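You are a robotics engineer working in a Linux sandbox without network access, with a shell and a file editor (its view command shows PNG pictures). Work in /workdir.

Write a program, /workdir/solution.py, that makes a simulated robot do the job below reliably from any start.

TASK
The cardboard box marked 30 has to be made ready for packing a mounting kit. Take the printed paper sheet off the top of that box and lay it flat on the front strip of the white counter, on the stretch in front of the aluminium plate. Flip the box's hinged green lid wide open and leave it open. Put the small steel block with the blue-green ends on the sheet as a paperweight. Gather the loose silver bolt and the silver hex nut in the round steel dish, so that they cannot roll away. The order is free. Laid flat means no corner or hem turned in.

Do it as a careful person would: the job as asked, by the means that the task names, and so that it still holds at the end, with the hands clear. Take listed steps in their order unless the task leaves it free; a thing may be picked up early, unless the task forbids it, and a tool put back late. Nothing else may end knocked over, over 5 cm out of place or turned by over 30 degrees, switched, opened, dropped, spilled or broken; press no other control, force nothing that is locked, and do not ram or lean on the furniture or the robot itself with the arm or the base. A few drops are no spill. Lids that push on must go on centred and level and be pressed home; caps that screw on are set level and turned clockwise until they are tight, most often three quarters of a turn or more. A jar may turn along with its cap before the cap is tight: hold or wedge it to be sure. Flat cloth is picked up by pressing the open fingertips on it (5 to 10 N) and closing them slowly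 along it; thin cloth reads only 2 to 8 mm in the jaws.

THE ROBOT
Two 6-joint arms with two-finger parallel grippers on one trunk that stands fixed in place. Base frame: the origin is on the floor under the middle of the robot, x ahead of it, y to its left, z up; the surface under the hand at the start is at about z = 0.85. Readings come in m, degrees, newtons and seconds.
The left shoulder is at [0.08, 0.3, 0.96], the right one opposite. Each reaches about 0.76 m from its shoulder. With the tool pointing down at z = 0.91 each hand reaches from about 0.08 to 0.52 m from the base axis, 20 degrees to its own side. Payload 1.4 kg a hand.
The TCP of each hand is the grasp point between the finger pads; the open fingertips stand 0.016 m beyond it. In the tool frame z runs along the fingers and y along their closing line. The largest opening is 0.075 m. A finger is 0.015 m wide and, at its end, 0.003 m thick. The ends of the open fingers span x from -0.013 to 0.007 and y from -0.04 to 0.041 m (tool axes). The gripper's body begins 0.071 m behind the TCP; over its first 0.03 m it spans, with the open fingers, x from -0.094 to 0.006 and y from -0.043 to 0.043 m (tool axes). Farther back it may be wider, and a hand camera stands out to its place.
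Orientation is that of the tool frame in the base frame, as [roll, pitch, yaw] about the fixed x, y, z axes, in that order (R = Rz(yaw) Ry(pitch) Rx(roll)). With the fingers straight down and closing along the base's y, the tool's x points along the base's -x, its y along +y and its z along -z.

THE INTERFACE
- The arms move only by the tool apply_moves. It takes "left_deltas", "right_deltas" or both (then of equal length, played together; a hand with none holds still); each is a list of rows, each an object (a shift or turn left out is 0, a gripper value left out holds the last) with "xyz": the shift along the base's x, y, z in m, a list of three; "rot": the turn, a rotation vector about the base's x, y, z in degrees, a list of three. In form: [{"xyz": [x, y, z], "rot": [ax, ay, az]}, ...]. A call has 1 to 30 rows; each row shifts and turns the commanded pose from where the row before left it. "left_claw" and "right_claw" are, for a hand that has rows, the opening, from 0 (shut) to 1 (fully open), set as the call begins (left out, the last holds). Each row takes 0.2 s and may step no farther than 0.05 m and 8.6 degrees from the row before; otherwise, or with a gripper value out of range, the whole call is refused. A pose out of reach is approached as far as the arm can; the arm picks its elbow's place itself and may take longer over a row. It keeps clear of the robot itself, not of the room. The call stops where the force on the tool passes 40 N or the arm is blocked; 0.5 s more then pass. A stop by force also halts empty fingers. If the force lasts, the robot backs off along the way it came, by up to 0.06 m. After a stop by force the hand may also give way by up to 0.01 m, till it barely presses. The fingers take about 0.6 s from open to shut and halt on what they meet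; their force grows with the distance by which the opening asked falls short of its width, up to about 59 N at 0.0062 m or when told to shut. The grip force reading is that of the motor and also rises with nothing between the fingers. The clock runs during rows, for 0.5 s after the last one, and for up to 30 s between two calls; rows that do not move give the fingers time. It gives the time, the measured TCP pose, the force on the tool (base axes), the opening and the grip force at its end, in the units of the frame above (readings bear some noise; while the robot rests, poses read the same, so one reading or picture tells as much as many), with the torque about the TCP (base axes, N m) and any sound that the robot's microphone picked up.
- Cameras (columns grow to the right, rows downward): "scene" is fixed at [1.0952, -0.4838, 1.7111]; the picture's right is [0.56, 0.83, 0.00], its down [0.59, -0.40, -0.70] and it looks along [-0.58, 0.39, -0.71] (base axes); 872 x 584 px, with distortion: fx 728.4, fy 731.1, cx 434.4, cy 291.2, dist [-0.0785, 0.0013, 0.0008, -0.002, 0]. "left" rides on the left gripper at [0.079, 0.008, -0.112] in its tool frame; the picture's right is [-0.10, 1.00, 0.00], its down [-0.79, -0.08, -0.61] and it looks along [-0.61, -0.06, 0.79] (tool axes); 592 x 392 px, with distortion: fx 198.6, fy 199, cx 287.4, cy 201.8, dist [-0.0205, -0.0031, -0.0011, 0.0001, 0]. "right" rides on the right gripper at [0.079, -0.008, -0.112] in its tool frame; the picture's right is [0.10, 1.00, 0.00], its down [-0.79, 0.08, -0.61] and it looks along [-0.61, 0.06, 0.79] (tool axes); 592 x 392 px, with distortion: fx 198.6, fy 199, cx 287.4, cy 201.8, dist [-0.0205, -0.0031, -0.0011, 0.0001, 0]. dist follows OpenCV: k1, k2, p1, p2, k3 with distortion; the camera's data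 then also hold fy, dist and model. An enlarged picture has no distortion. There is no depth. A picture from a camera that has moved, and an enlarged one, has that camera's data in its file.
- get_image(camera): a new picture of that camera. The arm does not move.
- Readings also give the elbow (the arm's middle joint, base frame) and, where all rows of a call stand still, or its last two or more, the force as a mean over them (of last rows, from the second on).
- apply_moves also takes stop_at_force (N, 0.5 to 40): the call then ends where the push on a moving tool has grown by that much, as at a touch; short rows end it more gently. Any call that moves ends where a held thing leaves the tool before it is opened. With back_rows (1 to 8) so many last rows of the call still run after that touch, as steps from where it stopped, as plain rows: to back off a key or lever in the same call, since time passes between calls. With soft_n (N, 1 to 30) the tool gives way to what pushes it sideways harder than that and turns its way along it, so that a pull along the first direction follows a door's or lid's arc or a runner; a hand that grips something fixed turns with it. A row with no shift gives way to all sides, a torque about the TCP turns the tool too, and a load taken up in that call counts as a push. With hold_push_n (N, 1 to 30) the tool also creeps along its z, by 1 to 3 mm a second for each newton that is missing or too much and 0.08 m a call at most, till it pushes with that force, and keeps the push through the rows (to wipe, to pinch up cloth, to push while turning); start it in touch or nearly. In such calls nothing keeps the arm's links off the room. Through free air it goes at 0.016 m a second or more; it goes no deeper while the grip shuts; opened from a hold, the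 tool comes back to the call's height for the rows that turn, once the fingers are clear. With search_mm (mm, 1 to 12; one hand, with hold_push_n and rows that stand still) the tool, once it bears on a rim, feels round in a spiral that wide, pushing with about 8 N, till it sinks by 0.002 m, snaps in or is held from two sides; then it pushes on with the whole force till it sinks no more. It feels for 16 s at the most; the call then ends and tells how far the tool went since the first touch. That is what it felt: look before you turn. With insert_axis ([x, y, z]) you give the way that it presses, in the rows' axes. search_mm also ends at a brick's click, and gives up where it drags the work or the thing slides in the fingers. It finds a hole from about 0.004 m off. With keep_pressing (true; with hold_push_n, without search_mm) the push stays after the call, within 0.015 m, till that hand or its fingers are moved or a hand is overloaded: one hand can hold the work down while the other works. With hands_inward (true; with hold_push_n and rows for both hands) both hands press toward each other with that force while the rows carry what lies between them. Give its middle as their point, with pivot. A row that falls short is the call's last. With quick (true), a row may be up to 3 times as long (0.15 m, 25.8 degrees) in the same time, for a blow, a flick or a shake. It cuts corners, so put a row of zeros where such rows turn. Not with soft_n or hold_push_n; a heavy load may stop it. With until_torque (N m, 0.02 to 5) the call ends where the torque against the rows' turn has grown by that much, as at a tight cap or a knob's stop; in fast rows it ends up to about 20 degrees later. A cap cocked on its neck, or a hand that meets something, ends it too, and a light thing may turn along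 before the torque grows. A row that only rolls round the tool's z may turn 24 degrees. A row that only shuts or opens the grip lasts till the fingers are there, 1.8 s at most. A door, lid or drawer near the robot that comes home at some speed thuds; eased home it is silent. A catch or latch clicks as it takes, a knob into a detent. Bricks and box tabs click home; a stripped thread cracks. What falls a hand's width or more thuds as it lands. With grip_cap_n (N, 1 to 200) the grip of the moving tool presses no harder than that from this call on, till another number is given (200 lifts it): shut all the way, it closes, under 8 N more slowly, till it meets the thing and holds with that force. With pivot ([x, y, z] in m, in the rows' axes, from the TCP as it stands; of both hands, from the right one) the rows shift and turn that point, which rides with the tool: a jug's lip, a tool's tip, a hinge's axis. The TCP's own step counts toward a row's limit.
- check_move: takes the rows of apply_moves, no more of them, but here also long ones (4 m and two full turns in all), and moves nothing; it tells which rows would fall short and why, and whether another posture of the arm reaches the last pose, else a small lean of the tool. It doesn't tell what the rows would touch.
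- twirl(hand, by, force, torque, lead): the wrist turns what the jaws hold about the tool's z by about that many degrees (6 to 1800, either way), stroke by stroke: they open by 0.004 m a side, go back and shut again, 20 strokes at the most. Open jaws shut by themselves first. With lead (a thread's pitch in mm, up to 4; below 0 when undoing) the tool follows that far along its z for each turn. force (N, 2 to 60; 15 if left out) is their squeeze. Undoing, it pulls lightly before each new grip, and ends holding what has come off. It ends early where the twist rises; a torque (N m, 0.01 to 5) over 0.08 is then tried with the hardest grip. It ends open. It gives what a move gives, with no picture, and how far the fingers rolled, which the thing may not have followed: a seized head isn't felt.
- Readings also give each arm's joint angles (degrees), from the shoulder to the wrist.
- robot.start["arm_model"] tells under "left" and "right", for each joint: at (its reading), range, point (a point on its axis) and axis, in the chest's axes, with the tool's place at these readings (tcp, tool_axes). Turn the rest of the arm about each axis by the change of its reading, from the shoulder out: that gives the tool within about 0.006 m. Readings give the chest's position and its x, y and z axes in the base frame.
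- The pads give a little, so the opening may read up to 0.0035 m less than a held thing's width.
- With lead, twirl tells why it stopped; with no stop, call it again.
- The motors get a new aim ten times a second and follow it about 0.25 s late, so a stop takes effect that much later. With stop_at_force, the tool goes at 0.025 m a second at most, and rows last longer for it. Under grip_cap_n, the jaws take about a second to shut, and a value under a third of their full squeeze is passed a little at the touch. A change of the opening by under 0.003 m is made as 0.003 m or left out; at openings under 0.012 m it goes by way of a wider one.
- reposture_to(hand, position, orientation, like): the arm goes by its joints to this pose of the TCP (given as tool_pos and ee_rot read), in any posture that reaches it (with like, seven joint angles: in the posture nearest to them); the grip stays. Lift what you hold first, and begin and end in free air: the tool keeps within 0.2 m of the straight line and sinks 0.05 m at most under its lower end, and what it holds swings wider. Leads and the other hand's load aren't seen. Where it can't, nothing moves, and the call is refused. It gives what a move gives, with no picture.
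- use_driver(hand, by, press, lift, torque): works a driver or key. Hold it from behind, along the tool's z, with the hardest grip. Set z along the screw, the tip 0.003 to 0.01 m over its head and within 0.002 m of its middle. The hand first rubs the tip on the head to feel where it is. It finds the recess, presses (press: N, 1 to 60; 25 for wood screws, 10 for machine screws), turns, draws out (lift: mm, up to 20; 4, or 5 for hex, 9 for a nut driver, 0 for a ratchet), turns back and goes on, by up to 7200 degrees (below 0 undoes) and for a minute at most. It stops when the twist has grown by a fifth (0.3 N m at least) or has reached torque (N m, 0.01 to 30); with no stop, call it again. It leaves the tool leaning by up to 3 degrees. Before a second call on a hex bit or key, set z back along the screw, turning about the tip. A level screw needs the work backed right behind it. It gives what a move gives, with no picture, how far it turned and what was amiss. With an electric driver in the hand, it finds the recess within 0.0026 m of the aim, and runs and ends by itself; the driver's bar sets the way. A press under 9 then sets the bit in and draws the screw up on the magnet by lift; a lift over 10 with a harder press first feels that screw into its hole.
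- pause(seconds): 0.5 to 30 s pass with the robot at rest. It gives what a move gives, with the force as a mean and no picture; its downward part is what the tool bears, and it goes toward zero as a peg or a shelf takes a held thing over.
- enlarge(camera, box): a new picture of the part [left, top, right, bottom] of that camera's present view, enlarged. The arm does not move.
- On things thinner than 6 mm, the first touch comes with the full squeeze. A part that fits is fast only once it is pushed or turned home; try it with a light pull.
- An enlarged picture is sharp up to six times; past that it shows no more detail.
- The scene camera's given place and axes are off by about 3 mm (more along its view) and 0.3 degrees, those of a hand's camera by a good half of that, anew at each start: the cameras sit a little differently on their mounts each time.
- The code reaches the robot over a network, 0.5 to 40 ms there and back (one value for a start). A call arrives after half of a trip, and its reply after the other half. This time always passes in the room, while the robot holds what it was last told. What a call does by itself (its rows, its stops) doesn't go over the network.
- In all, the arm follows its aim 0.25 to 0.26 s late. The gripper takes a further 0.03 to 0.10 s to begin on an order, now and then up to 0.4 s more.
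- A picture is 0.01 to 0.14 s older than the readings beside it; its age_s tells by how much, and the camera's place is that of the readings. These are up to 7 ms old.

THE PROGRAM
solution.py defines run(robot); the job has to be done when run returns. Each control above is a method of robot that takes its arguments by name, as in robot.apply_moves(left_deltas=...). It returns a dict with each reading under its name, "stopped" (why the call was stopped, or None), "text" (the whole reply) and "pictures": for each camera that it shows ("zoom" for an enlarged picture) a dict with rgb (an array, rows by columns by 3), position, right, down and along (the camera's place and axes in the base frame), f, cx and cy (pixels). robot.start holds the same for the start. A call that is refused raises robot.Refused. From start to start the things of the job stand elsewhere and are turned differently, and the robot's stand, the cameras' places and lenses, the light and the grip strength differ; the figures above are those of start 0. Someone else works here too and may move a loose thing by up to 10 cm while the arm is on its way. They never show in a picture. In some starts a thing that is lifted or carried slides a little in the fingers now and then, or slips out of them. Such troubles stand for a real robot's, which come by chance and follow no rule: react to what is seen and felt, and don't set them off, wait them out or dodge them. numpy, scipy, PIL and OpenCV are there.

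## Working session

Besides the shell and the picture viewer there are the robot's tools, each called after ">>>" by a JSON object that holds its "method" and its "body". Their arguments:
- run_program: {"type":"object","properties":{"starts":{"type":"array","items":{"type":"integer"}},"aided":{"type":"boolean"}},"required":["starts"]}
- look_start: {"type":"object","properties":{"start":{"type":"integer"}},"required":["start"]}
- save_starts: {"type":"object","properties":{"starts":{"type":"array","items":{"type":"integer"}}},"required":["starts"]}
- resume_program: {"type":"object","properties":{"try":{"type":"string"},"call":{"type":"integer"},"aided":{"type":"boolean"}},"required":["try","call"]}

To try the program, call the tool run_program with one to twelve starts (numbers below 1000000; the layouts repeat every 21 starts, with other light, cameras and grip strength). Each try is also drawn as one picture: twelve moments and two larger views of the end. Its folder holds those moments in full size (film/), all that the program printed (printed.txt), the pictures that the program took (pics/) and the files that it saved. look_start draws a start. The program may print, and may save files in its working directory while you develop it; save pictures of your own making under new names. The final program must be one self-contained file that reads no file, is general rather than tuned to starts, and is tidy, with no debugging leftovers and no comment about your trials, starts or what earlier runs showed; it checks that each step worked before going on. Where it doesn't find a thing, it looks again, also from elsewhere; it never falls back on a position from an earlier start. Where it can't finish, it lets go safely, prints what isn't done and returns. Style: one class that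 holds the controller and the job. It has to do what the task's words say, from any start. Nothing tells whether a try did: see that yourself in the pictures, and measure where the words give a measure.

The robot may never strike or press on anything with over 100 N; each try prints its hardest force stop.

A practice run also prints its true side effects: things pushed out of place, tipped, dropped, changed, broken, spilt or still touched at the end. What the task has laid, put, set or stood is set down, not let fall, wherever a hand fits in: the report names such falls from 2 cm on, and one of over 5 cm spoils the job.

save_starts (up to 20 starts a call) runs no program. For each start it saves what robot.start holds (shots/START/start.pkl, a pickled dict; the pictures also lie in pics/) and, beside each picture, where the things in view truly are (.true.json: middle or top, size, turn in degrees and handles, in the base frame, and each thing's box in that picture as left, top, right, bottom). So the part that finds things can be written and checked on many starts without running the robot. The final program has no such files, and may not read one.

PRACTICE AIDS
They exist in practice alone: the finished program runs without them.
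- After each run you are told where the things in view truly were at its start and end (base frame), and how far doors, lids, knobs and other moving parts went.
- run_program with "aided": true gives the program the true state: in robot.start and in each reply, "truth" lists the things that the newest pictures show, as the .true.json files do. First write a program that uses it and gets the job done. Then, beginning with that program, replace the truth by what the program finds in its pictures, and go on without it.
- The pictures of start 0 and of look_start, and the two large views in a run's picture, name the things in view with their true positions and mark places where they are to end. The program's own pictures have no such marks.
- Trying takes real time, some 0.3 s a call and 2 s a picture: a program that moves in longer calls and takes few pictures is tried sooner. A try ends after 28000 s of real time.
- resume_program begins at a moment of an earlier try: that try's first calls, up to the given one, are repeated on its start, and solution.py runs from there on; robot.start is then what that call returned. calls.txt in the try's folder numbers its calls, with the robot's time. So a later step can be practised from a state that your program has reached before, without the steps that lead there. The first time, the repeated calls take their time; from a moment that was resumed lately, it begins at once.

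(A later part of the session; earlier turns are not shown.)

```bash
cd /workdir && sed -n 1,420p job.py
```

```text
"""Make the box marked 30 ready for packing: bolt and nut into the dish, sheet onto the counter,
lid wide open, block onto the sheet.

Poses are 4 x 4 matrices in the base frame, in metres; angles are in degrees. A thing's own x axis
points away from the robot when it stands square to it.
"""
from contextlib import suppress
from functools import partial
from types import SimpleNamespace

import cv2
import numpy as np
from scipy import ndimage
from scipy.spatial.transform import Rotation

HANDS = ("left", "right")
SIDE = {"left": 1, "right": -1}
MOTORS = [0, 1, 3, 4, 5, 6]
TRIES = (4, 2, 0)

AHEAD, LEFT, UP = np.eye(3)
FULL = 0.075
TIP = np.array([0.0, 0.0, 0.016])
PINCH = np.array([0.0, 0.0, 0.012])

COUNTER = 0.85
DISH_FLOOR, RIM = 0.864, 0.892
BOX_TOP = 0.917
BOX_DEPTH = 0.111
SHEET_DEPTH, SHEET_WIDTH = 0.107, 0.165
OVERHANG, BITE = 0.036, 0.02
CLEAR = 0.038
# The part of the counter's front strip before the plate: least and greatest x and y, from the box's first place.
STRETCH = np.array([[-0.365, -0.215], [-0.115, 0.1]])
AJAR, WIDE_OPEN = 25, 153
AWKWARD = 70


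# ---------------------------------------------------------------------------------------- geometry

def turn(axis, degrees):
    """Rotation matrices about an axis."""
    cross, angles = np.cross(np.eye(3), axis), np.radians(degrees)[..., None, None]
    return np.eye(3) + np.sin(angles) * cross + (1 - np.cos(angles)) * (cross @ cross)


def attitude(yaw, pitch, roll=0.0, lean=0.0):
    """Tool axes: fingers pitched from straight down toward the bearing yaw, leant sideways, and rolled."""
    return turn(UP, yaw) @ turn(AHEAD, lean) @ turn(-LEFT, pitch) @ np.diag([-1, 1, -1]) @ turn(UP, roll)


def frame(place=(0, 0, 0), axes=np.eye(3), anchor=(0, 0, 0)):
    """Poses with these axes whose own point anchor lies at place."""
    origin = place - axes @ anchor
    pose = np.zeros(origin.shape[:-1] + (4, 4))
    pose[..., :3, :3], pose[..., :3, 3], pose[..., 3, 3] = axes, origin, 1
    return pose


def moved(pose, shift=(0, 0, 0), spin=np.eye(3)):
    """Poses shifted along the base's axes and turned on the spot."""
    return frame(pose[..., :3, 3] + shift, spin @ pose[..., :3, :3])


def outside(pose, points):
    """Points of a pose's own frame, in the base frame."""
    return np.asarray(points) @ pose[:3, :3].T + pose[:3, 3]


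def spread(poses, points):
    """The same points of many poses' own frames, in the base frame."""
    return points @ np.swapaxes(poses[..., :3, :3], -1, -2) + poses[..., None, :3, 3]


def inside(pose, points):
    """Points of the base frame, in a pose's own frame."""
    return (np.asarray(points) - pose[:3, 3]) @ pose[:3, :3]


def heading(pose):
    return np.degrees(np.arctan2(pose[1, 0], pose[0, 0]))


def wrap(angles, period):
    """Angles brought as near to zero as whole periods allow."""
    return (angles + period / 2) % period - period / 2


def apart(pose, other):
    """The level distance between two poses."""
    return np.linalg.norm(pose[:2, 3] - other[:2, 3])


def lattice(*ranges):
    """All combinations of the given values, one to a row."""
    return np.stack(np.meshgrid(*ranges, indexing="ij"), -1).reshape(-1, len(ranges)).astype(float)


def fingers(opening):
    """Points on the two fingers, in the tool frame."""
    across, through, back = lattice(np.linspace(0, 1, 4), [0, 1], [0, 0.1, 0.25, 0.5, 0.75, 1]).T
    finger = np.column_stack([0.005 - across * (0.011 + 0.083 * back ** 1.2),
                              opening / 2 + through * (0.003 + 0.02 * back), TIP[2] - 0.081 * back])
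    return finger, finger * [1, -1, 1]


def standing(places, axes, opening):
    """Tool poses that pinch at these places, with the lowest fingertip as high as they are."""
    lowest = ((np.vstack(fingers(opening)) - PINCH) @ axes[..., 2, :, None]).min(-2)
    return frame(places - lowest * UP, axes, PINCH)


CIRCLE = turn(UP, np.arange(0, 360, 15))[:, :, 0]
PALM = lattice(np.linspace(-0.094, 0.006, 5), np.linspace(-0.043, 0.043, 4), [-0.071, -0.1])
HAND_CAMERA = np.vstack([lattice([0.096], [-0.03, 0.03], [-0.099]), lattice([0.06, 0.11], [-0.03, 0.03], [-0.12])])
WRIST = np.vstack([0.042 * CIRCLE[::3] + [-0.044, 0, z] for z in (-0.14, -0.19)])
LINE_OF_SIGHT = np.linspace([0.079, 0, -0.112], PINCH, 10)


# ---------------------------------------------------------------------------- what things look like

def artwork(width, height, bars, discs=()):
    """Log brightness of a printed face, a pixel to the millimetre, from bars and discs of some darkness."""
    ink = np.zeros((4 * height, 4 * width), np.float32)
    for left, top, right, bottom, darkness in bars:
        ink[round(4 * top):round(4 * bottom), round(4 * left):round(4 * right)] = darkness
    for column, row, radius, darkness in discs:
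        cv2.circle(ink, (round(4 * column), round(4 * row)), round(4 * radius), darkness, -1)
    return np.log(1 - cv2.resize(ink, (width, height), interpolation=cv2.INTER_AREA))


SHEET_PRINT = artwork(165, 107, [
    (8.5, 8, 35.5, 13.5, .36), (38.5, 8, 52.5, 13.5, .36), (55.5, 8, 80.5, 13.5, .36), (83, 8, 106.5, 13.5, .36),
    (121.5, 9, 156.5, 13, .2), (8.5, 19.75, 157, 20.5, .7), (8.5, 91.5, 121, 95, .15),
    (13.25, 38.25, 77, 49.25, .7), (23.25, 49, 67.25, 67.75, .7), (13.75, 38.75, 76.5, 48.75, .08),
    (23.75, 48, 66.75, 67.25, .08), (34.25, 49.75, 56.25, 67.75, .7), (34.75, 50.25, 55.75, 68, 0),
    (37, 52.5, 53.5, 76, .65), (12, 75.75, 78, 76.5, .7), (11, 76.5, 77, 80, .1),
    (110, 28.5, 140, 32.5, .3), (110, 34, 143.5, 38, .3), (110, 46.5, 147, 50.5, .3),
    (110, 52.5, 144.5, 56.5, .3), (110, 65, 149, 69, .3), (110, 71, 155, 75, .3)],
    [(102.5, 33.2, 4.5, .55), (102.5, 51.5, 4.5, .55), (102.5, 69.7, 4.5, .55)])
FRONT_PRINT = artwork(168, 61, [
    (0, 0, 45.5, 61, .6), (45.5, 0, 47.5, 61, .2), (13.5, 9, 33.5, 16, .45), (9, 27, 37.5, 44.5, .15),
    (9, 30.5, 18, 41, .45), (22, 27, 24, 44.5, .6), (28, 30.5, 34, 41, .6), (56, 12.5, 93, 20.5, .27),
    (97, 12.5, 132, 20.5, .27), (55.5, 26.5, 132.5, 31, .12), (56, 45.5, 104.5, 51.5, .15),
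    (121, 38, 161.5, 56.5, -.08), (123.5, 39, 157.5, 52, .25), (125, 52, 156, 55, .15)])
LID_PRINT = artwork(180, 123, [(6, 6, 174, 117, .6), (45, 68, 135, 78, .35), (49, 88.5, 131, 93.5, .45)],
                    [(90, 38.5, 17, .15), (90, 38.5, 15.75, .6), (85.5, 38.5, 5, .25), (94.5, 38.5, 5, .25)])
BOX_FRONT = frame([-BOX_DEPTH / 2, 0, -0.0305], turn(LEFT, -90))

# The height of a part's middle; its convex pieces, bare and blue-green; the yaws in which it looks different;
# the score at which a find is sure; the width at which it is gripped, and the opening of the fingers round it.
PARTS = {
    "nut": SimpleNamespace(
        middle=0.004, bare=[np.vstack([0.0086 * CIRCLE + z * UP for z in (-0.004, 0.004)])], teal=[],
        yaws=[0], sure=0.56, width=0.017, opening=0.045),
    "bolt": SimpleNamespace(
        middle=0.007, bare=[lattice([-0.029, 0.022], [-0.004, 0.004], [-0.004, 0.003]),
                            lattice([0.022, 0.029], [-0.0075, 0.0075], [-0.005, 0.008])], teal=[],
        yaws=range(0, 360, 5), sure=0.54, width=0.010, opening=0.04),
    "block": SimpleNamespace(
        middle=0.010, bare=[lattice([-0.0165, 0.0165], [-0.0235, 0.0235], [-0.002, 0.009])],
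        teal=[lattice([0.0165 * end, 0.0235 * end], [-0.016, 0.016], [-0.009, 0.007]) for end in (-1, 1)],
        yaws=range(0, 180, 4), sure=0.46, width=0.047, opening=FULL),
}
# Half the length, half the width and the height of what the hands have to keep clear of.
BULK = {"nut": (0.009, 0.009, 0.008), "bolt": (0.029, 0.008, 0.017), "block": (0.025, 0.024, 0.019),
        "box": (BOX_DEPTH / 2, 0.084, BOX_TOP - COUNTER)}
SHEET_CORNERS = lattice([-SHEET_DEPTH / 2, SHEET_DEPTH / 2], [-SHEET_WIDTH / 2, SHEET_WIDTH / 2], [0])
OUTLINES = {"box": lattice([-BOX_DEPTH / 2, BOX_DEPTH / 2], [-0.084, 0.084], [COUNTER - BOX_TOP, 0.002]),
            "dish": np.vstack([0.074 * CIRCLE, 0.066 * CIRCLE + (COUNTER - RIM) * UP])}


# ------------------------------------------------------------------------------------------- vision

def ranked(finds):
    """Pairs of a score and a pose, best first."""
    return sorted(finds, key=lambda each: -each[0])


def lens(picture):
    """The 3 x 4 projection of a picture."""
    inner = [[picture["f"], 0, picture["cx"]], [0, picture["f"], picture["cy"]], [0, 0, 1]]
    axes = np.array([picture["right"], picture["down"], picture["along"]])
    return inner @ np.column_stack([axes, -axes @ picture["position"]])


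def project(projection, points):
    spots = np.asarray(points) @ projection[:, :3].T + projection[:, 3]
    return spots[..., :2] / np.maximum(spots[..., 2:], 1e-3)


def develop(rgb, projection, hidden):
    """A view: brightness, sharp edges and tint of a picture, each blank where it is hidden."""
    rgb = rgb.astype(np.float32) + 10
    grey = np.log(rgb.mean(2))
    bright = grey >= np.percentile(grey, 70)
    relief = np.exp((grey - np.median(grey[bright])) / 2)
    relief = cv2.GaussianBlur(relief, (0, 0), 0.8) - cv2.GaussianBlur(relief, (0, 0), 4)
    steps = [250 * cv2.Sobel(relief, -1, *order) for order in ((1, 0), (0, 1))]
    floor = max(13, 4 * np.median(np.hypot(*steps)[bright]))
    edges = np.float32(cv2.Canny(*np.int16(steps), floor, 2 * floor, L2gradient=True) > 0)
    edges = np.minimum(1, 2.5 * cv2.GaussianBlur(edges, (0, 0), 0.7))
    tint = np.log(cv2.GaussianBlur(rgb, (0, 0), 1) / np.median(rgb[bright], 0))
    grey[hidden] = edges[hidden] = tint[hidden] = np.nan
    return SimpleNamespace(grey=grey, edges=edges, tint=tint, projection=projection,
                           eye=-np.linalg.solve(projection[:, :3], projection[:, 3]))


def rectify(image, view, pose, shape, grain):
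    """The x-y plane of a pose as a picture with x up and y to the left; NaN where it is not seen."""
    rows, columns = shape
    grid = grain * np.array([[0, -1, (rows - 1) / 2], [-1, 0, (columns - 1) / 2], [0, 0, 0], [0, 0, 1 / grain]])
    return cv2.warpPerspective(image, view.projection @ pose @ grid, (columns, rows),
                               flags=cv2.INTER_LINEAR | cv2.WARP_INVERSE_MAP, borderValue=[np.nan] * 3)


def peak(scores, pose, grain):
    """The highest score in a rectified map round a pose, and the pose at which it lies."""
    offset = (np.array(scores.shape) - 1) / 2 - np.unravel_index(scores.argmax(), scores.shape)
    return scores.max(), pose @ frame([*(grain * offset), 0])


def slopes(image, blur, cap=0.25):
    """Smoothed gradients, capped so that no single strong edge rules."""
    steps = np.dstack([cv2.Sobel(image, -1, *order, ksize=1) for order in ((1, 0), (0, 1))])
    steps = cv2.GaussianBlur(np.nan_to_num(steps, copy=False), (0, 0), blur)
    return steps / np.sqrt(np.square(steps).sum(2, keepdims=True) + np.float32(cap / blur) ** 2)


def fit(view, art, placed, doubt, rounds, seed=0):
    """The score and parameters at which a print, in the pose placed(parameters), best matches a view."""
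    random, doubt = np.random.default_rng(seed), np.array(doubt, float)
    mean, scatter = 0 * doubt, np.diag(doubt ** 2)

    def likeness(parameters):
        seen = slopes(rectify(view.grey, view, placed(parameters), art.shape, 0.001), blur)
        return np.vdot(seen, model) / np.sqrt(np.vdot(seen, seen) * np.vdot(model, model) + 1e-6)

    for blur in np.geomspace(5, 1.2, rounds):
        model = slopes(art, blur)
        tries = random.multivariate_normal(mean, scatter, 20 * len(doubt))
        scores = [likeness(each) - 0.002 * np.sum((each / doubt) ** 2) for each in tries]
        best = tries[np.argsort(scores)[-len(tries) // 6:]]
        scatter = 0.3 * scatter + 0.7 * (best - mean).T @ (best - mean) / len(best)
        mean = best.mean(0)
    return likeness(mean), mean


def spot_print(view, art, planes, radii, sway):
    """Score and pose of a print within radii of the origin of one of some planes, or by about a share sway off it."""
    model = slopes(cv2.resize(art, None, fx=0.5, fy=0.5, interpolation=cv2.INTER_AREA), 1.5)
    shape, found = model.shape[:2] + 2 * np.int32(np.divide(radii, 0.002)), []
    for plane in planes:
        seen = slopes(rectify(view.grey, view, plane, shape, 0.002), 1.5) + np.float32(0.03)
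        found.append(peak(cv2.matchTemplate(seen, model, cv2.TM_CCORR_NORMED), plane, 0.002))
    rough = ranked(found)[0][1]
    directions = np.column_stack([rough[:3, :2], rough[:3, 3] - view.eye])

    def placed(change):
        return moved(rough, directions @ change[:3], turn(UP, change[3]))

    score, change = fit(view, art, placed, [0.002, 0.002, sway, 2], 10)
    return score, placed(change)


def spot_top(view, art, centre, radius, sway):
    """Score and pose of a print that lies level near a centre."""
    score, pose = spot_print(view, art, frame(centre, turn(UP, np.arange(0, 360, 6))), radius, sway)
    return score, moved(pose, (centre[2] - pose[2, 3]) * UP)


def spot_front(view, centre, radius, sway):
    """Score and pose of the box near a centre, by the print on its front."""
    depths, yaws = lattice(np.arange(-radius, radius + 0.005, 0.01), range(-24, 25, 6)).T
    fronts = frame(centre + np.outer(depths, AHEAD), turn(UP, yaws)) @ BOX_FRONT
    score, front = spot_print(view, FRONT_PRINT, fronts, (0.024, radius), sway)
    box = front @ np.linalg.inv(BOX_FRONT)
    return score, moved(box, (BOX_TOP - box[2, 3]) * UP)


def spot_rim(view, centre, radius, scales):
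    """Score and pose of the dish's round rim near a centre; its size in the picture tells how far away it is."""
    level, span = frame([*centre[:2], RIM]), 2 * int(radius / 0.0015) + 121
    steps = slopes(rectify(view.grey, view, level, (span, span), 0.0015), 0.7, 0.06) @ [1, 1j]
    seen = np.float32(np.dstack([(steps ** 2).real, (steps ** 2).imag]))
    offsets, found = np.add.outer(1j * np.arange(-60, 61), np.arange(-60, 61)), []
    for scale in scales:
        ring = np.exp(2j * np.angle(offsets) - (np.abs(offsets) - 49 * scale) ** 2 / 2)
        model = np.float32(np.dstack([ring.real, ring.imag]) / np.abs(ring).sum())
        score, pose = peak(cv2.matchTemplate(seen, model, cv2.TM_CCORR), level, 0.0015)
        found.append((score, frame(view.eye + (pose[:3, 3] - view.eye) / scale)))
    return ranked(found)[0]


def twist_of(kind, angle):
    """How much of an angle by which a part is turned matters to the fingers."""
    return 0 if kind == "nut" else wrap(angle, 90 if kind == "block" else 180)


def spot_part(view, kind, centre, radius, scales, expected=None):
    """Scores and poses, best first, of what has a part's shape and colours and lies on plain ground near a centre.

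    With an expected heading, only finds that are turned much like that count.
    """
    part, grain = PARTS[kind], 0.001 if radius < 0.1 else 0.0015
    yaws = [yaw for yaw in part.yaws if expected is None or abs(twist_of(kind, yaw - expected)) < 28]
    level = frame(centre + part.middle * UP)
    size = 2 * int((1.5 * BULK[kind][0] + 0.014) / grain) + 1
    span = 2 * int(radius / grain) + size
    edges = np.nan_to_num(rectify(view.edges, view, level, (2 * span, 2 * span), grain / 2)) > 0.4
    edges = cv2.morphologyEx(np.uint8(edges), cv2.MORPH_CLOSE, np.ones((round(0.007 / grain) | 1,) * 2))
    gaps = ndimage.label(1 - edges)[0]
    solid = edges | (np.bincount(gaps.ravel())[gaps] * (grain / 2) ** 2 < 4 * BULK[kind][0] * BULK[kind][1])
    tint = np.nan_to_num(rectify(view.tint, view, level, (span, span), grain))
    seen = np.dstack([cv2.resize(np.float32(solid), (span, span), interpolation=cv2.INTER_AREA),
                      np.clip((tint[..., 1:].min(2) - tint[..., 0] - 0.25) / 0.2, 0, 1)])

    eye, tried, maps = view.eye - level[:3, 3], lattice(yaws, scales), []
    for yaw, scale in tried:
        pieces = [(scale * piece @ turn(UP, yaw).T - eye, 1 + (index >= len(part.bare)))
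                  for index, piece in enumerate(part.bare + part.teal)]
        drawn = np.zeros((size, size), np.uint8)
        for rays, colour in sorted(pieces, key=lambda each: -np.linalg.norm(each[0].mean(0)[:2])):
            pixels = size // 2 - (eye - rays * eye[2] / rays[:, 2:])[:, 1::-1] / grain
            cv2.fillConvexPoly(drawn, cv2.convexHull(np.int32(8 * pixels + 0.5)), colour, shift=3)
        away = grain * cv2.distanceTransform(np.uint8(drawn == 0), cv2.DIST_L2, 3)
        whole, bare, teal, border = (area / max(area.sum(), 1) for area in (
            drawn > 0, drawn == 1, drawn == 2, (away > grain) & (away < 0.008)))
        outline = 0.4 * whole - 0.35 * border if part.teal else whole - 1.5 * border
        model = np.dstack([outline, 0.7 * teal - 0.1 * bare - 2 * border])
        maps.append(cv2.matchTemplate(seen, np.float32(model), cv2.TM_CCORR))
    scores, choices = np.max(maps, 0), np.argmax(maps, 0)
    peaks = np.argwhere((scores == ndimage.maximum_filter(scores, size // 2)) & (scores > 0.2))
    places = centre + grain * (len(scores) // 2 - peaks) @ [AHEAD, LEFT]
    return ranked(zip(scores[tuple(peaks.T)], frame(places, turn(UP, tried[choices[tuple(peaks.T)], 0]))))


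def hinged(box, angle):
    """The lid's pose at an angle: origin on the hinge, free edge along -x, outer side along z."""
    return box @ frame([BOX_DEPTH / 2, 0, 0], turn(LEFT, angle))


def lid_angle(view, box):
    """How far the lid stands open, by where its green outside, its brown inside and its white flap show."""
    red, green, blue = np.moveaxis(view.tint, 2, 0)
    looks = (green - red > 0.2) & (green - blue > -0.03), red - blue > 0.1, (green > -0.4) & (np.abs(red - blue) < 0.1)
    votes = [np.where(np.isnan(red), 0, 2 * each - 1) for each in looks]

    def support(angle):
        lid, drawn = hinged(box, angle), np.zeros(red.shape, np.uint8)
        eye, flap = inside(lid, view.eye), min(0.02, BOX_DEPTH * np.radians(angle))
        for corners, colour in ((lattice([-BOX_DEPTH, 0], [-0.08, 0.08], [0]), 1 if eye[2] > 0 else 2),
                                (lattice([-BOX_DEPTH], [-0.08, 0.08], [-flap, 0]), 3 if eye[0] < -BOX_DEPTH else 2)):
            cv2.fillConvexPoly(drawn, cv2.convexHull(np.int32(project(view.projection, outside(lid, corners)))), colour)
        return sum(each[drawn == colour].sum() for colour, each in enumerate(votes, 1))

    return max(range(0, 166, 3), key=support)


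# ------------------------------------------------------------------------------------------ the job

class Job:
    """The controller and the job. A step that goes wrong raises RuntimeError and is begun afresh."""

    def __init__(self, robot):
        self.robot = robot
        self.now = dict(robot.start)
        self.error = {hand: np.eye(4) for hand in HANDS}
        self.aim = {hand: self.pose(hand) for hand in HANDS}
        self.opening = dict.fromkeys(HANDS, FULL)
        self.mount = {hand: lens(robot.start["pictures"][hand]) @ self.pose(hand) for hand in HANDS}
        self.busy = set(HANDS)
        self.held = {}
        self.things = {}
        self.blanks = {kind: [] for kind in PARTS}
        self.lost = set()
        self.lid = self.catches = self.acts = 0
        self.random = np.random.default_rng(0)
        self.bench = None

    # --- arms

    def reading(self, hand):
        axes = Rotation.from_euler("xyz", self.now[hand + "_ee_rot"], degrees=True).as_matrix()
        return frame(np.array(self.now[hand + "_tool_pos"]), axes)

    def pose(self, hand):
        """Where the tool is: its reading, corrected by what has been seen and felt."""
        return moved(self.reading(hand), self.error[hand][:3, 3], self.error[hand][:3, :3])

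    def correct(self, hand, shift, spin=np.eye(3)):
        self.error[hand] = moved(self.error[hand], shift, spin)
        self.aim[hand] = moved(self.aim[hand], shift, spin)

    def forward(self, hand, joints):
        """Tool poses and Jacobians for rows of joint angles."""
        model, chest = self.robot.start["arm_model"][hand], np.array(self.now["chest position"])
        spin, shift, points, axes = np.tile(np.eye(3), (len(joints), 1, 1)), 0, [], []
        for angles, motor in zip(joints.T, MOTORS):
            point, axis = model["point"][motor] + chest, np.array(model["axis"][motor])
            points.append(spin @ point + shift)
            axes.append(spin @ axis)
            spin = spin @ turn(axis, angles - model["at"][motor])
            shift = points[-1] - spin @ point
        place, points, axes = spin @ (model["tcp"] + chest) + shift, np.stack(points, 1), np.stack(axes, 1)
        jacobian = np.concatenate([np.cross(axes, place[:, None] - points), 0.2 * axes], 2).transpose(0, 2, 1)
        return frame(place, spin @ Rotation.from_matrix(np.transpose(model["tool_axes"])).as_matrix()), jacobian

    def inverse(self, hand, poses):
        """Joint angles for rows of tool poses, and which of them are within easy reach."""
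        limits = np.array(self.robot.start["arm_model"][hand]["range"])[MOTORS].T
        low, high = limits + [[5, 5, 30, 5, 10, 5], [-5, -5, -15, -5, -10, -5]]
        joints = np.tile([0.0, 30.0, 90.0, 20.0, 90.0, 0.0], (len(poses), 1))
        for _ in range(20):
            reached, jacobian = self.forward(hand, joints)
            twist = Rotation.from_matrix(poses[:, :3, :3] @ reached[:, :3, :3].transpose(0, 2, 1)).as_rotvec()
            error = np.hstack([(poses - reached)[:, :3, 3], 0.2 * twist])
            flipped = jacobian.transpose(0, 2, 1)
            damped = jacobian @ flipped + 1e-4 * np.eye(6)
            step = np.degrees(flipped @ np.linalg.solve(damped, error[..., None]))[..., 0]
```

```bash
cd /workdir && sed -n 420,800p job.py
```

```text
            step = np.degrees(flipped @ np.linalg.solve(damped, error[..., None]))[..., 0]
            joints = np.clip(joints + step / np.maximum(1, np.abs(step).max(1, keepdims=True) / 25), low, high)
        return joints, np.linalg.norm(error, axis=1) < 1e-3

    def follow(self, hand, poses, step=0.02, opening=None):
        """Lead the commanded pose through poses, at most step to a row."""
        rows, last = [], self.aim[hand]
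        for pose in poses:
            shift = (pose - last)[:3, 3]
            twist = Rotation.from_matrix(pose[:3, :3] @ last[:3, :3].T).as_rotvec(degrees=True)
            count = int(np.ceil(max(np.linalg.norm(shift) / step, np.linalg.norm(twist) / min(8, 400 * step), 1e-6)))
            twist = twist @ self.error[hand][:3, :3]
            rows += [{"xyz": (shift / count).tolist(), "rot": (twist / count).tolist()}] * count
            last = pose
        self.opening[hand] = self.opening[hand] if opening is None else opening
        self.busy.add(hand)
        for first in range(0, len(rows), 30):
            reply = self.robot.apply_moves(**{hand + "_deltas": rows[first:first + 30],
                                              hand + "_claw": self.opening[hand] / FULL})
            self.now.update(reply)
            if reply["stopped"] or "out of reach" in reply["text"]:
                self.aim[hand] = self.pose(hand)
                raise RuntimeError(f"the {hand} hand was stopped ({reply['stopped'] or 'out of reach'})")
        self.aim[hand] = last

    def nudge(self, hand, shift, step=0.01):
        self.follow(hand, [moved(self.aim[hand], shift)], step)

    def grip(self, hand, opening):
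        """Set the fingers and return the width at which they come to rest."""
        self.follow(hand, [self.aim[hand]] * 4, opening=opening)
        return self.now[hand + "_opening"]

    def track(self, hand, poses, step=0.01):
        """Go through poses one at a time, and make up for the sag and friction of the joints as they show."""
        lead = np.zeros(3)
        for pose in poses:
            self.follow(hand, [moved(pose, lead)], step)
            lead = np.clip(lead + 0.8 * (pose - self.pose(hand))[:3, 3], -0.018, 0.018)

    def touch(self, hand, depth, slant=0 * UP):
        """Lower the hand, with some slant, until it sinks no more; by depth at the most."""
        heights = [self.pose(hand)[2, 3]]
        while len(heights) < 4 or heights[-3] - heights[-1] > 0.0018:
            if heights[0] - heights[-1] > depth:
                raise RuntimeError(f"the {hand} hand felt nothing under it")
            self.nudge(hand, 0.004 * (slant - UP))
            heights.append(self.pose(hand)[2, 3])

    # --- keeping clear of things

    def relief(self, points, skip):
        """The height of what stands on the counter at these points, with sloping skirts for safety."""
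        shapes = []
        for kind, pose in self.things.items():
            x, y, _ = np.moveaxis(np.abs(inside(pose, points)), -1, 0)
            if kind == "dish":
                shapes.append((np.abs(np.hypot(x, y) - 0.067) - 0.008, RIM - COUNTER))
            elif kind in BULK and kind not in skip:
                top = BOX_TOP if kind == "box" else pose[2, 3] + BULK[kind][2]
                shapes.append((np.maximum(x - BULK[kind][0], y - BULK[kind][1]), top - COUNTER))
        if self.bench is not None and "box" not in skip:
            # The plate and the laptops begin abreast of the box's front; the tool rack stands to its right.
            x, y, _ = np.moveaxis(inside(self.bench, points), -1, 0)
            shapes += [(-0.06 - x, 0.015), (np.maximum(-0.02 - x, y + 0.125), 0.25)]
        return np.max([0 * points[..., 0]] + [height * np.clip(1 - away / 0.012, 0, 1) for away, height in shapes], 0)

    def room(self, poses, opening, skip=(), load=0.0):
        """How far the hand and its load, of that radius, or else its line of sight, clear all but the bare counter."""
        body = np.vstack([PALM, HAND_CAMERA, WRIST, *fingers(opening)])
        reach = (poses @ [*TIP, 1])[..., None, :3] + load * CIRCLE if load else spread(poses, LINE_OF_SIGHT)
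        points = np.concatenate([spread(poses, body), reach], -2)
        ground = self.relief(points, skip)
        bare = (ground == 0) & (np.arange(ground.shape[-1]) >= len(PALM) + len(HAND_CAMERA) + len(WRIST))
        return np.where(bare, 1, points[..., 2] - COUNTER - ground).min(-1)

    def rate(self, hand, ways, opening, skip=(), load=0.0):
        """A cost for each of some options; ways holds a row of poses for every stage that they pass."""
        ways = np.array(ways)
        joints, reachable = self.inverse(hand, ways.reshape(-1, 4, 4))
        reachable = reachable.reshape(ways.shape[:2]).all(0)
        stretch = np.maximum(0, 50 - joints[:, 2].reshape(ways.shape[:2]).min(0))
        costs = np.where(reachable, 0.6 * stretch, np.inf)
        room = self.room(ways[:, reachable], opening, skip, load).min(0)
        costs[reachable] += np.where(room < -0.07, np.inf, 2000 * np.maximum(0, 0.018 - room))
        return costs

    def travel(self, hand, goal, opening=None):
        """Go to a pose by the joints, rising over whatever is in the way as far as the arm reaches."""
        start, end = self.inverse(hand, np.array([self.aim[hand], goal]))[0]
        shares = np.linspace(0, 1, int(np.abs(end - start).max() / 3) + 2)[:, None]
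        path = self.forward(hand, start + shares * (end - start))[0]
        held = [self.held[hand]] if hand in self.held else []
        load = BULK[held[0]][0] if held else 0
        lifts = np.clip(CLEAR - self.room(path, self.opening[hand], held, load), 0, 0.1)
        path = moved(path, np.outer(ndimage.maximum_filter1d(lifts, 5), UP))
        self.follow(hand, [*self.forward(hand, self.inverse(hand, path)[0])[0], goal], 0.04, opening)

    def withdraw(self):
        """Take the hands straight back from the gear, then out of the way and out of the picture."""
        for hand in sorted(self.busy):
            depth = 0 if self.bench is None else max(0, inside(self.bench, self.aim[hand][:3, 3])[0] + 0.1)
            for shift in (0.03 * UP, 0.03 * UP - depth * AHEAD):
                with suppress(RuntimeError):
                    self.nudge(hand, shift, 0.025)
            self.travel(hand, frame([0.27, 0.36 * SIDE[hand], 1.03], attitude(16 * SIDE[hand], 25)))
            self.error[hand] = np.eye(4)
            self.aim[hand] = self.pose(hand)
            self.busy.remove(hand)

    def let_go(self):
        """Set whatever is still held down on the counter, and open the fingers."""
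        for hand, kind in list(self.held.items()):
            if kind in PARTS and self.now[hand + "_opening"] > 0.003:
                with suppress(RuntimeError):
                    self.carry(hand, self.free_places(kind, np.maximum(self.aim[hand][:2, 3], [0.4, -1])), 0.03)
                with suppress(RuntimeError):
                    self.touch(hand, 0.2)
            self.lost.add(self.held.pop(hand))
            self.grip(hand, min(FULL, self.now[hand + "_opening"] + 0.015))

    # --- looking

    def look(self, camera, point, radius, screens=()):
        """A view of what lies within radius of a point; blank behind the camera's own hand and these convex screens."""
        wide = self.robot.start["pictures"][camera]
        size = np.array(wide["rgb"].shape[1::-1])
        projection = self.mount[camera] @ np.linalg.inv(self.pose(camera)) if camera in HANDS else lens(wide)
        share = np.clip(2 * radius * wide["f"] / max(projection[2] @ [*point, 1], 0.01) / size[1], 1 / 6, 1)
        corner = np.clip(project(projection, point) - share * size / 2, 0, (1 - share) * size)
        box = [int(value) for value in (*corner, *(corner + share * size))]
        picture = self.robot.enlarge(camera=camera, box=box)["pictures"]["zoom"]
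        projection, hidden = lens(picture), np.zeros(picture["rgb"].shape[:2], np.uint8)
        if camera in HANDS:
            projection = projection @ self.reading(camera) @ np.linalg.inv(self.pose(camera))
            body = [*fingers(self.now[camera + "_opening"]), PALM]
            screens = [*screens, *(outside(self.pose(camera), piece) for piece in body)]
        for screen in screens:
            padded = (screen[:, None] + 0.003 * lattice(*[(-1, 1)] * 3)).reshape(-1, 3)
            if (padded @ projection[2, :3] + projection[2, 3]).min() > 0.005:
                cv2.fillConvexPoly(hidden, cv2.convexHull(np.int32(project(projection, padded))), 1)
        return develop(picture["rgb"], projection, hidden > 0)

    def glimpse(self, camera, kind, centre, radius, expected=None):
        """Scores and poses, best first, of what looks like a thing within radius of a centre."""
        centre = np.array([*centre[:2], {"dish": RIM, "box": BOX_TOP}.get(kind, centre[2])])
        if kind in PARTS:
            screens = [outside(self.things[other], outline) for other, outline in OUTLINES.items()
                       if camera == "scene" and other in self.things and (centre[2] < DISH_FLOOR or other != "dish")]
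            view = self.look(camera, centre + 0.007 * UP, radius + 0.025, screens)
            scales = [0.86, 0.93, 1, 1.08, 1.16] if camera in HANDS else [1]
            return spot_part(view, kind, centre, radius, scales, expected)
        view, sway = self.look(camera, centre, radius + 0.08), 0.04 if camera in HANDS else 1e-4
        if kind == "dish":
            return [spot_rim(view, centre, radius, np.arange(0.84, 1.17, 0.02) if camera in HANDS else [1])]
        if kind == "sheet":
            levels = COUNTER + 0.001, BOX_TOP + 0.001
            return ranked(spot_top(view, SHEET_PRINT, [*centre[:2], z], radius, sway) for z in levels)
        if camera in HANDS:
            return [spot_front(view, centre, radius, sway)]
        return ranked(spot_top(view, art, centre, radius, sway) for art in (SHEET_PRINT, LID_PRINT))

    def sight(self, camera, kind, radius, least=0.45):
        """Look for a thing within radius of its last place; note where it is and tell whether it was seen."""
        known = self.things[kind]
        if kind in PARTS and camera in HANDS:
            finds = [(score - 3 * apart(pose, known), pose)
                     for score, pose in self.glimpse(camera, kind, known[:3, 3], radius, heading(known))]
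        else:
            finds = self.glimpse(camera, kind, known[:3, 3], radius)
        score, self.things[kind] = ranked([(least, known), *finds])[0]
        for part in filter(self.in_dish, PARTS if kind == "dish" else ()):
            self.things[part] = moved(self.things[part], (self.things[kind] - known)[:3, 3] * [1, 1, 0])
        return score > least

    def lookouts(self, kind):
        """Cameras, places and radii to search with; a hand is taken to its lookout before it is named."""
        middle = np.array([*(self.bench[:2, 3] if self.bench is not None else (0.65, 0)), COUNTER])
        middle -= {"box": 0, "sheet": 0.13}.get(kind, 0.17) * AHEAD
        for lanes in ((0.08, -0.2, 0.36), (-0.48, 0.64)) if kind in PARTS else ([0], [-0.28], [0.28], [-0.56], [0.56]):
            yield "scene", [middle + y * LEFT for y in lanes], 0.19
        if kind == "sheet":
            self.travel(self.box_hand(), self.over_box(), FULL)
            yield self.box_hand(), [self.things["box"][:3, 3]], 0.06
        centres = [middle + y * LEFT for y in (-0.1, -0.3, -0.5, 0.1, 0.3, 0.5)]
        if kind in self.lost and kind in PARTS and "dish" in self.things:
            centres.insert(0, np.array([*self.things["dish"][:2, 3], DISH_FLOOR]))
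        for centre in centres:
            hand = "left" if centre[1] > 0 else "right"
            if self.busy - {hand}:
                self.withdraw()
            self.travel(hand, frame([min(centre[0], 0.5), centre[1], 0.98], attitude(self.bearing(hand, centre), 30)))
            yield hand, [centre], 0.05 if centre[2] > COUNTER else 0.13

    def credible(self, kind, finds):
        """Finds, best first, with less trust in those on other parts, among the gear or where a hand found nothing."""
        def doubt(pose):
            if kind not in PARTS:
                return 0
            taken = any(np.all(np.abs(inside(self.things[other], pose[:3, 3])) < np.add(BULK[other], 0.005))
                        for other in PARTS if other != kind and other in self.things)
            on_strip = -0.34 < inside(self.bench, pose[:3, 3])[0] < -0.075
            blanks = sum(apart(pose, spot) < 0.02 for spot in self.blanks[kind])
            return 0.3 * taken + 0.15 * (not on_strip) + 0.1 * blanks

        return ranked((score - doubt(pose), pose) for score, pose in finds)

    def find(self, kind):
        """Look for a thing where it was last seen, then all along the counter, then from above it."""
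        radius, sure = (0.03, PARTS[kind].sure) if kind in PARTS else (0.11, 0.52)
        if kind in self.things and self.sight("scene", kind, radius, sure):
            return self.things[kind]
        self.things.pop(kind, None)
        finds = [(0, None)]
        for camera, centres, radius in self.lookouts(kind):
            rough = [each for centre in centres for each in self.glimpse(camera, kind, centre, radius)]
            rough = self.credible(kind, rough)
            close = [each for score, pose in rough[:3] if score > max(0.2, rough[0][0] - 0.2)
                     for each in self.glimpse(camera, kind, pose[:3, 3], 0.015)[:1]]
            finds = ranked(finds + self.credible(kind, close))
            if finds[0][0] > sure:
                break
        self.withdraw()
        if finds[0][0] < sure - 0.07:
            raise RuntimeError(f"the {kind} is nowhere to be seen")
        self.things[kind] = finds[0][1]
        return self.things[kind]

    def align(self, hand):
        """Match a hand's view to the print on the box's front: correct the box's place, the hand's height and tilt."""
        pose, front = self.pose(hand), self.things["box"] @ BOX_FRONT
        view = self.look(hand, outside(self.things["box"], [-0.05, 0.015 * SIDE[hand], -0.02]), 0.11)

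        def changes(parameters):
            x, y, yaw, z, roll, pitch = parameters
            return moved(front, [x, y, 0], turn(UP, yaw)), z * UP, turn(AHEAD, roll) @ turn(LEFT, pitch)

        def placed(parameters):
            face, *error = changes(parameters)
            return pose @ np.linalg.inv(moved(pose, *error)) @ face

        for seed in range(4):
            score, parameters = fit(view, FRONT_PRINT, placed, [0.012, 0.012, 3, 0.008, 2, 2], 24, seed)
            if score > 0.45 - 0.03 * seed:
                break
        else:
            self.sight(hand, "box", 0.11, 0.52)
            raise RuntimeError("the box is not where it was")
        face, *error = changes(parameters)
        self.correct(hand, *error)
        for kind in ["box", "sheet"] if self.sheet_on_box() else ["box"]:
            self.things[kind] = face @ np.linalg.inv(front) @ self.things[kind]

    # --- picking and placing

    def bearing(self, hand, places):
        """The direction in which places lie from a shoulder."""
        offset = places - np.add(self.robot.start["arm_model"][hand]["point"][0], self.now["chest position"])
        return np.degrees(np.arctan2(offset[..., 1], offset[..., 0]))

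    def plan_drops(self, hand, kind, grasps, goals, tilts=(0,)):
        """For each grasp, the cost and pose of the best way to set the part down; goals: x, y, z, cost."""
        index, goal, twist, tilt = lattice(range(len(grasps)), range(len(goals)), (0, -25, 25), tilts).astype(int).T
        places = goals[goal, :3]
        swing = (turn(UP, self.bearing(hand, places) + twist) @ turn(-LEFT, tilt)
                 @ turn(UP, -self.bearing(hand, grasps[index, :3, 3])))
        drops = standing(places, swing @ grasps[index, :3, :3], PARTS[kind].width)
        costs = self.rate(hand, [drops, moved(drops, 0.07 * UP)], PARTS[kind].width + 0.012, [kind], BULK[kind][0])
        costs = (costs + goals[goal, 3] + 0.1 * np.abs(twist) + 4 * tilt).reshape(len(grasps), -1)
        return costs.min(1), drops.reshape(len(grasps), -1, 4, 4)[range(len(grasps)), costs.argmin(1)]

    def plan_grasp(self, kind, goals):
        """The cost, the hand and the pose with which a part is best picked up and taken to one of the goals."""
        thing, opening = self.things[kind], PARTS[kind].opening
        yaws = {"nut": range(0, 360, 15), "bolt": np.add.outer((0, 180), range(-24, 25, 12)).ravel(),
                "block": range(0, 360, 90)}[kind]
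        yaw, pitch, lean = lattice(yaws, range(0, 45, 5), range(-30, 31, 10) if kind == "bolt" else [0]).T
        grasps = standing(thing[:3, 3], attitude(heading(thing) + yaw, pitch, 0, lean), opening)
        askew = np.abs(wrap(yaw, 180)) * {"nut": 0, "bolt": 0.7, "block": 0.2}[kind]
        plans = []
        for hand in HANDS:
            costs = self.rate(hand, [grasps, moved(grasps, 0.07 * UP), moved(grasps, 0.015 * AHEAD)], opening, [kind])
            costs += (1.3 if kind == "nut" else 1) * pitch + 1.2 * np.abs(lean) + askew
            # A part that has got away once is taken in some other way.
            costs += 20 * (kind in self.lost) * self.random.random(len(costs))
            costs += 0.05 * np.abs(wrap(heading(thing) + yaw - self.bearing(hand, thing[:3, 3]), 360))
            options = [index for index in np.argsort(costs)[:40] if costs[index] < np.inf]
            if options:
                costs = costs[options] + self.plan_drops(hand, kind, grasps[options], goals)[0]
                plans.append((costs.min(), hand, grasps[options[costs.argmin()]]))
        return min(plans, default=(np.inf, None, None), key=lambda plan: plan[0])

    def straddle(self, hand, kind, grasp):
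        """Bring the open fingers down round a part, steering by the hand's camera."""
        part, planned = PARTS[kind], self.things[kind]

        def aim_again():
            """The grasp as it has last been seen, and what the hand misses it by, along and across the fingers."""
            twist = twist_of(kind, heading(self.things[kind]) - heading(planned))
            if abs(twist) > 20 or apart(planned, self.things[kind]) > 0.05:
                raise RuntimeError(f"the {kind} has been moved")
            axes = turn(UP, twist) @ grasp[:3, :3]
            # A leaning hand takes the part nearer to its lower finger, so that the upper one comes down behind it.
            goal = standing(self.things[kind][:3, 3] + axes[2, 1] * axes[:, 1] * [0.009, 0.009, 0], axes, part.opening)
            return goal, np.abs((goal - self.pose(hand))[:3, 3] @ turn(UP, heading(goal)))[:2]

        self.travel(hand, moved(grasp, 0.07 * UP), part.opening)
        goal, lead, clear = grasp, 0, (0.02 + BULK[kind][2]) * UP
        for _ in range(3):
            self.follow(hand, [moved(goal, clear)], 0.012)
            if not self.sight(hand, kind, 0.04, 0.37):
                self.blanks[kind].append(self.things.pop(kind))
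                raise RuntimeError(f"the {kind} is not where it was")
            goal, miss = aim_again()
            if np.all(miss < [0.018, 0.012]):
                break
        for _ in range(5):
            self.follow(hand, [moved(goal, lead + clear), moved(goal, lead + 0.008 * UP)], 0.012)
            self.touch(hand, 0.045)
            self.correct(hand, (goal - self.pose(hand))[2, 3] * UP)
            self.sight(hand, kind, 0.03, 0.53)
            goal, miss = aim_again()
            if np.all(miss < [0.004 if kind == "nut" else 0.009, 0.006]):
                return
            lead = (self.aim[hand] - self.pose(hand))[:3, 3] * [1, 1, 0]
            self.follow(hand, [moved(self.pose(hand), clear + 0.008 * UP)], 0.012)
        raise RuntimeError(f"the fingers do not come down round the {kind}")

    def pick(self, kind, goals):
        """Pick a part up so that it can be taken to one of the goals; return the hand that holds it."""
        cost, hand, grasp = self.plan_grasp(kind, goals)
        if cost > AWKWARD:
            handy = self.free_places(kind, [0.4, np.clip(goals[0, 1], -0.08, 0.08)])
            if self.plan_grasp(kind, handy)[0] < cost - 30:
                self.relocate(kind, handy)
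                self.find(kind)
                cost, hand, grasp = self.plan_grasp(kind, goals)
        if cost == np.inf:
            raise RuntimeError(f"no hand can take the {kind} to its place")
        part = PARTS[kind]
        self.straddle(hand, kind, grasp)
        sink = (part.opening - part.width) / 2 * abs(grasp[2, 1]) + 0.003 * (kind != "block")
        self.follow(hand, [moved(self.aim[hand], -sink * UP)] * 4, opening=part.width + 0.01)
        if kind == "block":
            self.track(hand, moved(self.pose(hand), np.outer([0.005, 0.005, 0.006], UP)))
        self.held[hand] = kind
        self.grip(hand, 0)
        self.nudge(hand, 0.04 * UP)
        self.check_hold(hand)
        return hand

    def check_hold(self, hand):
        kind = self.held[hand]
        if self.now[hand + "_opening"] < (0.5 * PARTS[kind].width if kind in PARTS else 0.0004):
            raise RuntimeError(f"the {kind} is not between the fingers")

    def carry(self, hand, goals, height):
        """Take the held part to height above the best of the goals; return the pose in which it is to be set down."""
        costs, drops = self.plan_drops(hand, self.held[hand], self.aim[hand][None], goals, (0, 5, 10, 15))
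        if costs[0] == np.inf:
            raise RuntimeError(f"the place for the {self.held[hand]} is out of reach")
        self.travel(hand, moved(drops[0], height * UP))
        self.check_hold(hand)
        return drops[0]

    def set_down(self, hand, drop):
        """Lower the held part until it rests and, if that is at the right height, let it go; tell whether it was."""
        height = (self.pose(hand) - drop)[2, 3]
        self.track(hand, moved(drop, np.outer(np.linspace(max(height - 0.008, 0.02), 0.015, 3), UP)), 0.012)
        self.touch(hand, 0.05)
        self.check_hold(hand)
        if (self.pose(hand) - drop)[2, 3] > 0.018:
            self.nudge(hand, 0.03 * UP)
            return False
        kind, pose = self.held.pop(hand), self.pose(hand)
        ground = outside(drop, np.vstack(fingers(PARTS[kind].width)))[:, 2].min()
        self.things[kind] = frame([*outside(pose, PINCH)[:2], ground], turn(UP, heading(pose)))
        self.grip(hand, self.now[hand + "_opening"] + 0.012)
        self.nudge(hand, 0.05 * UP)
        return True
```

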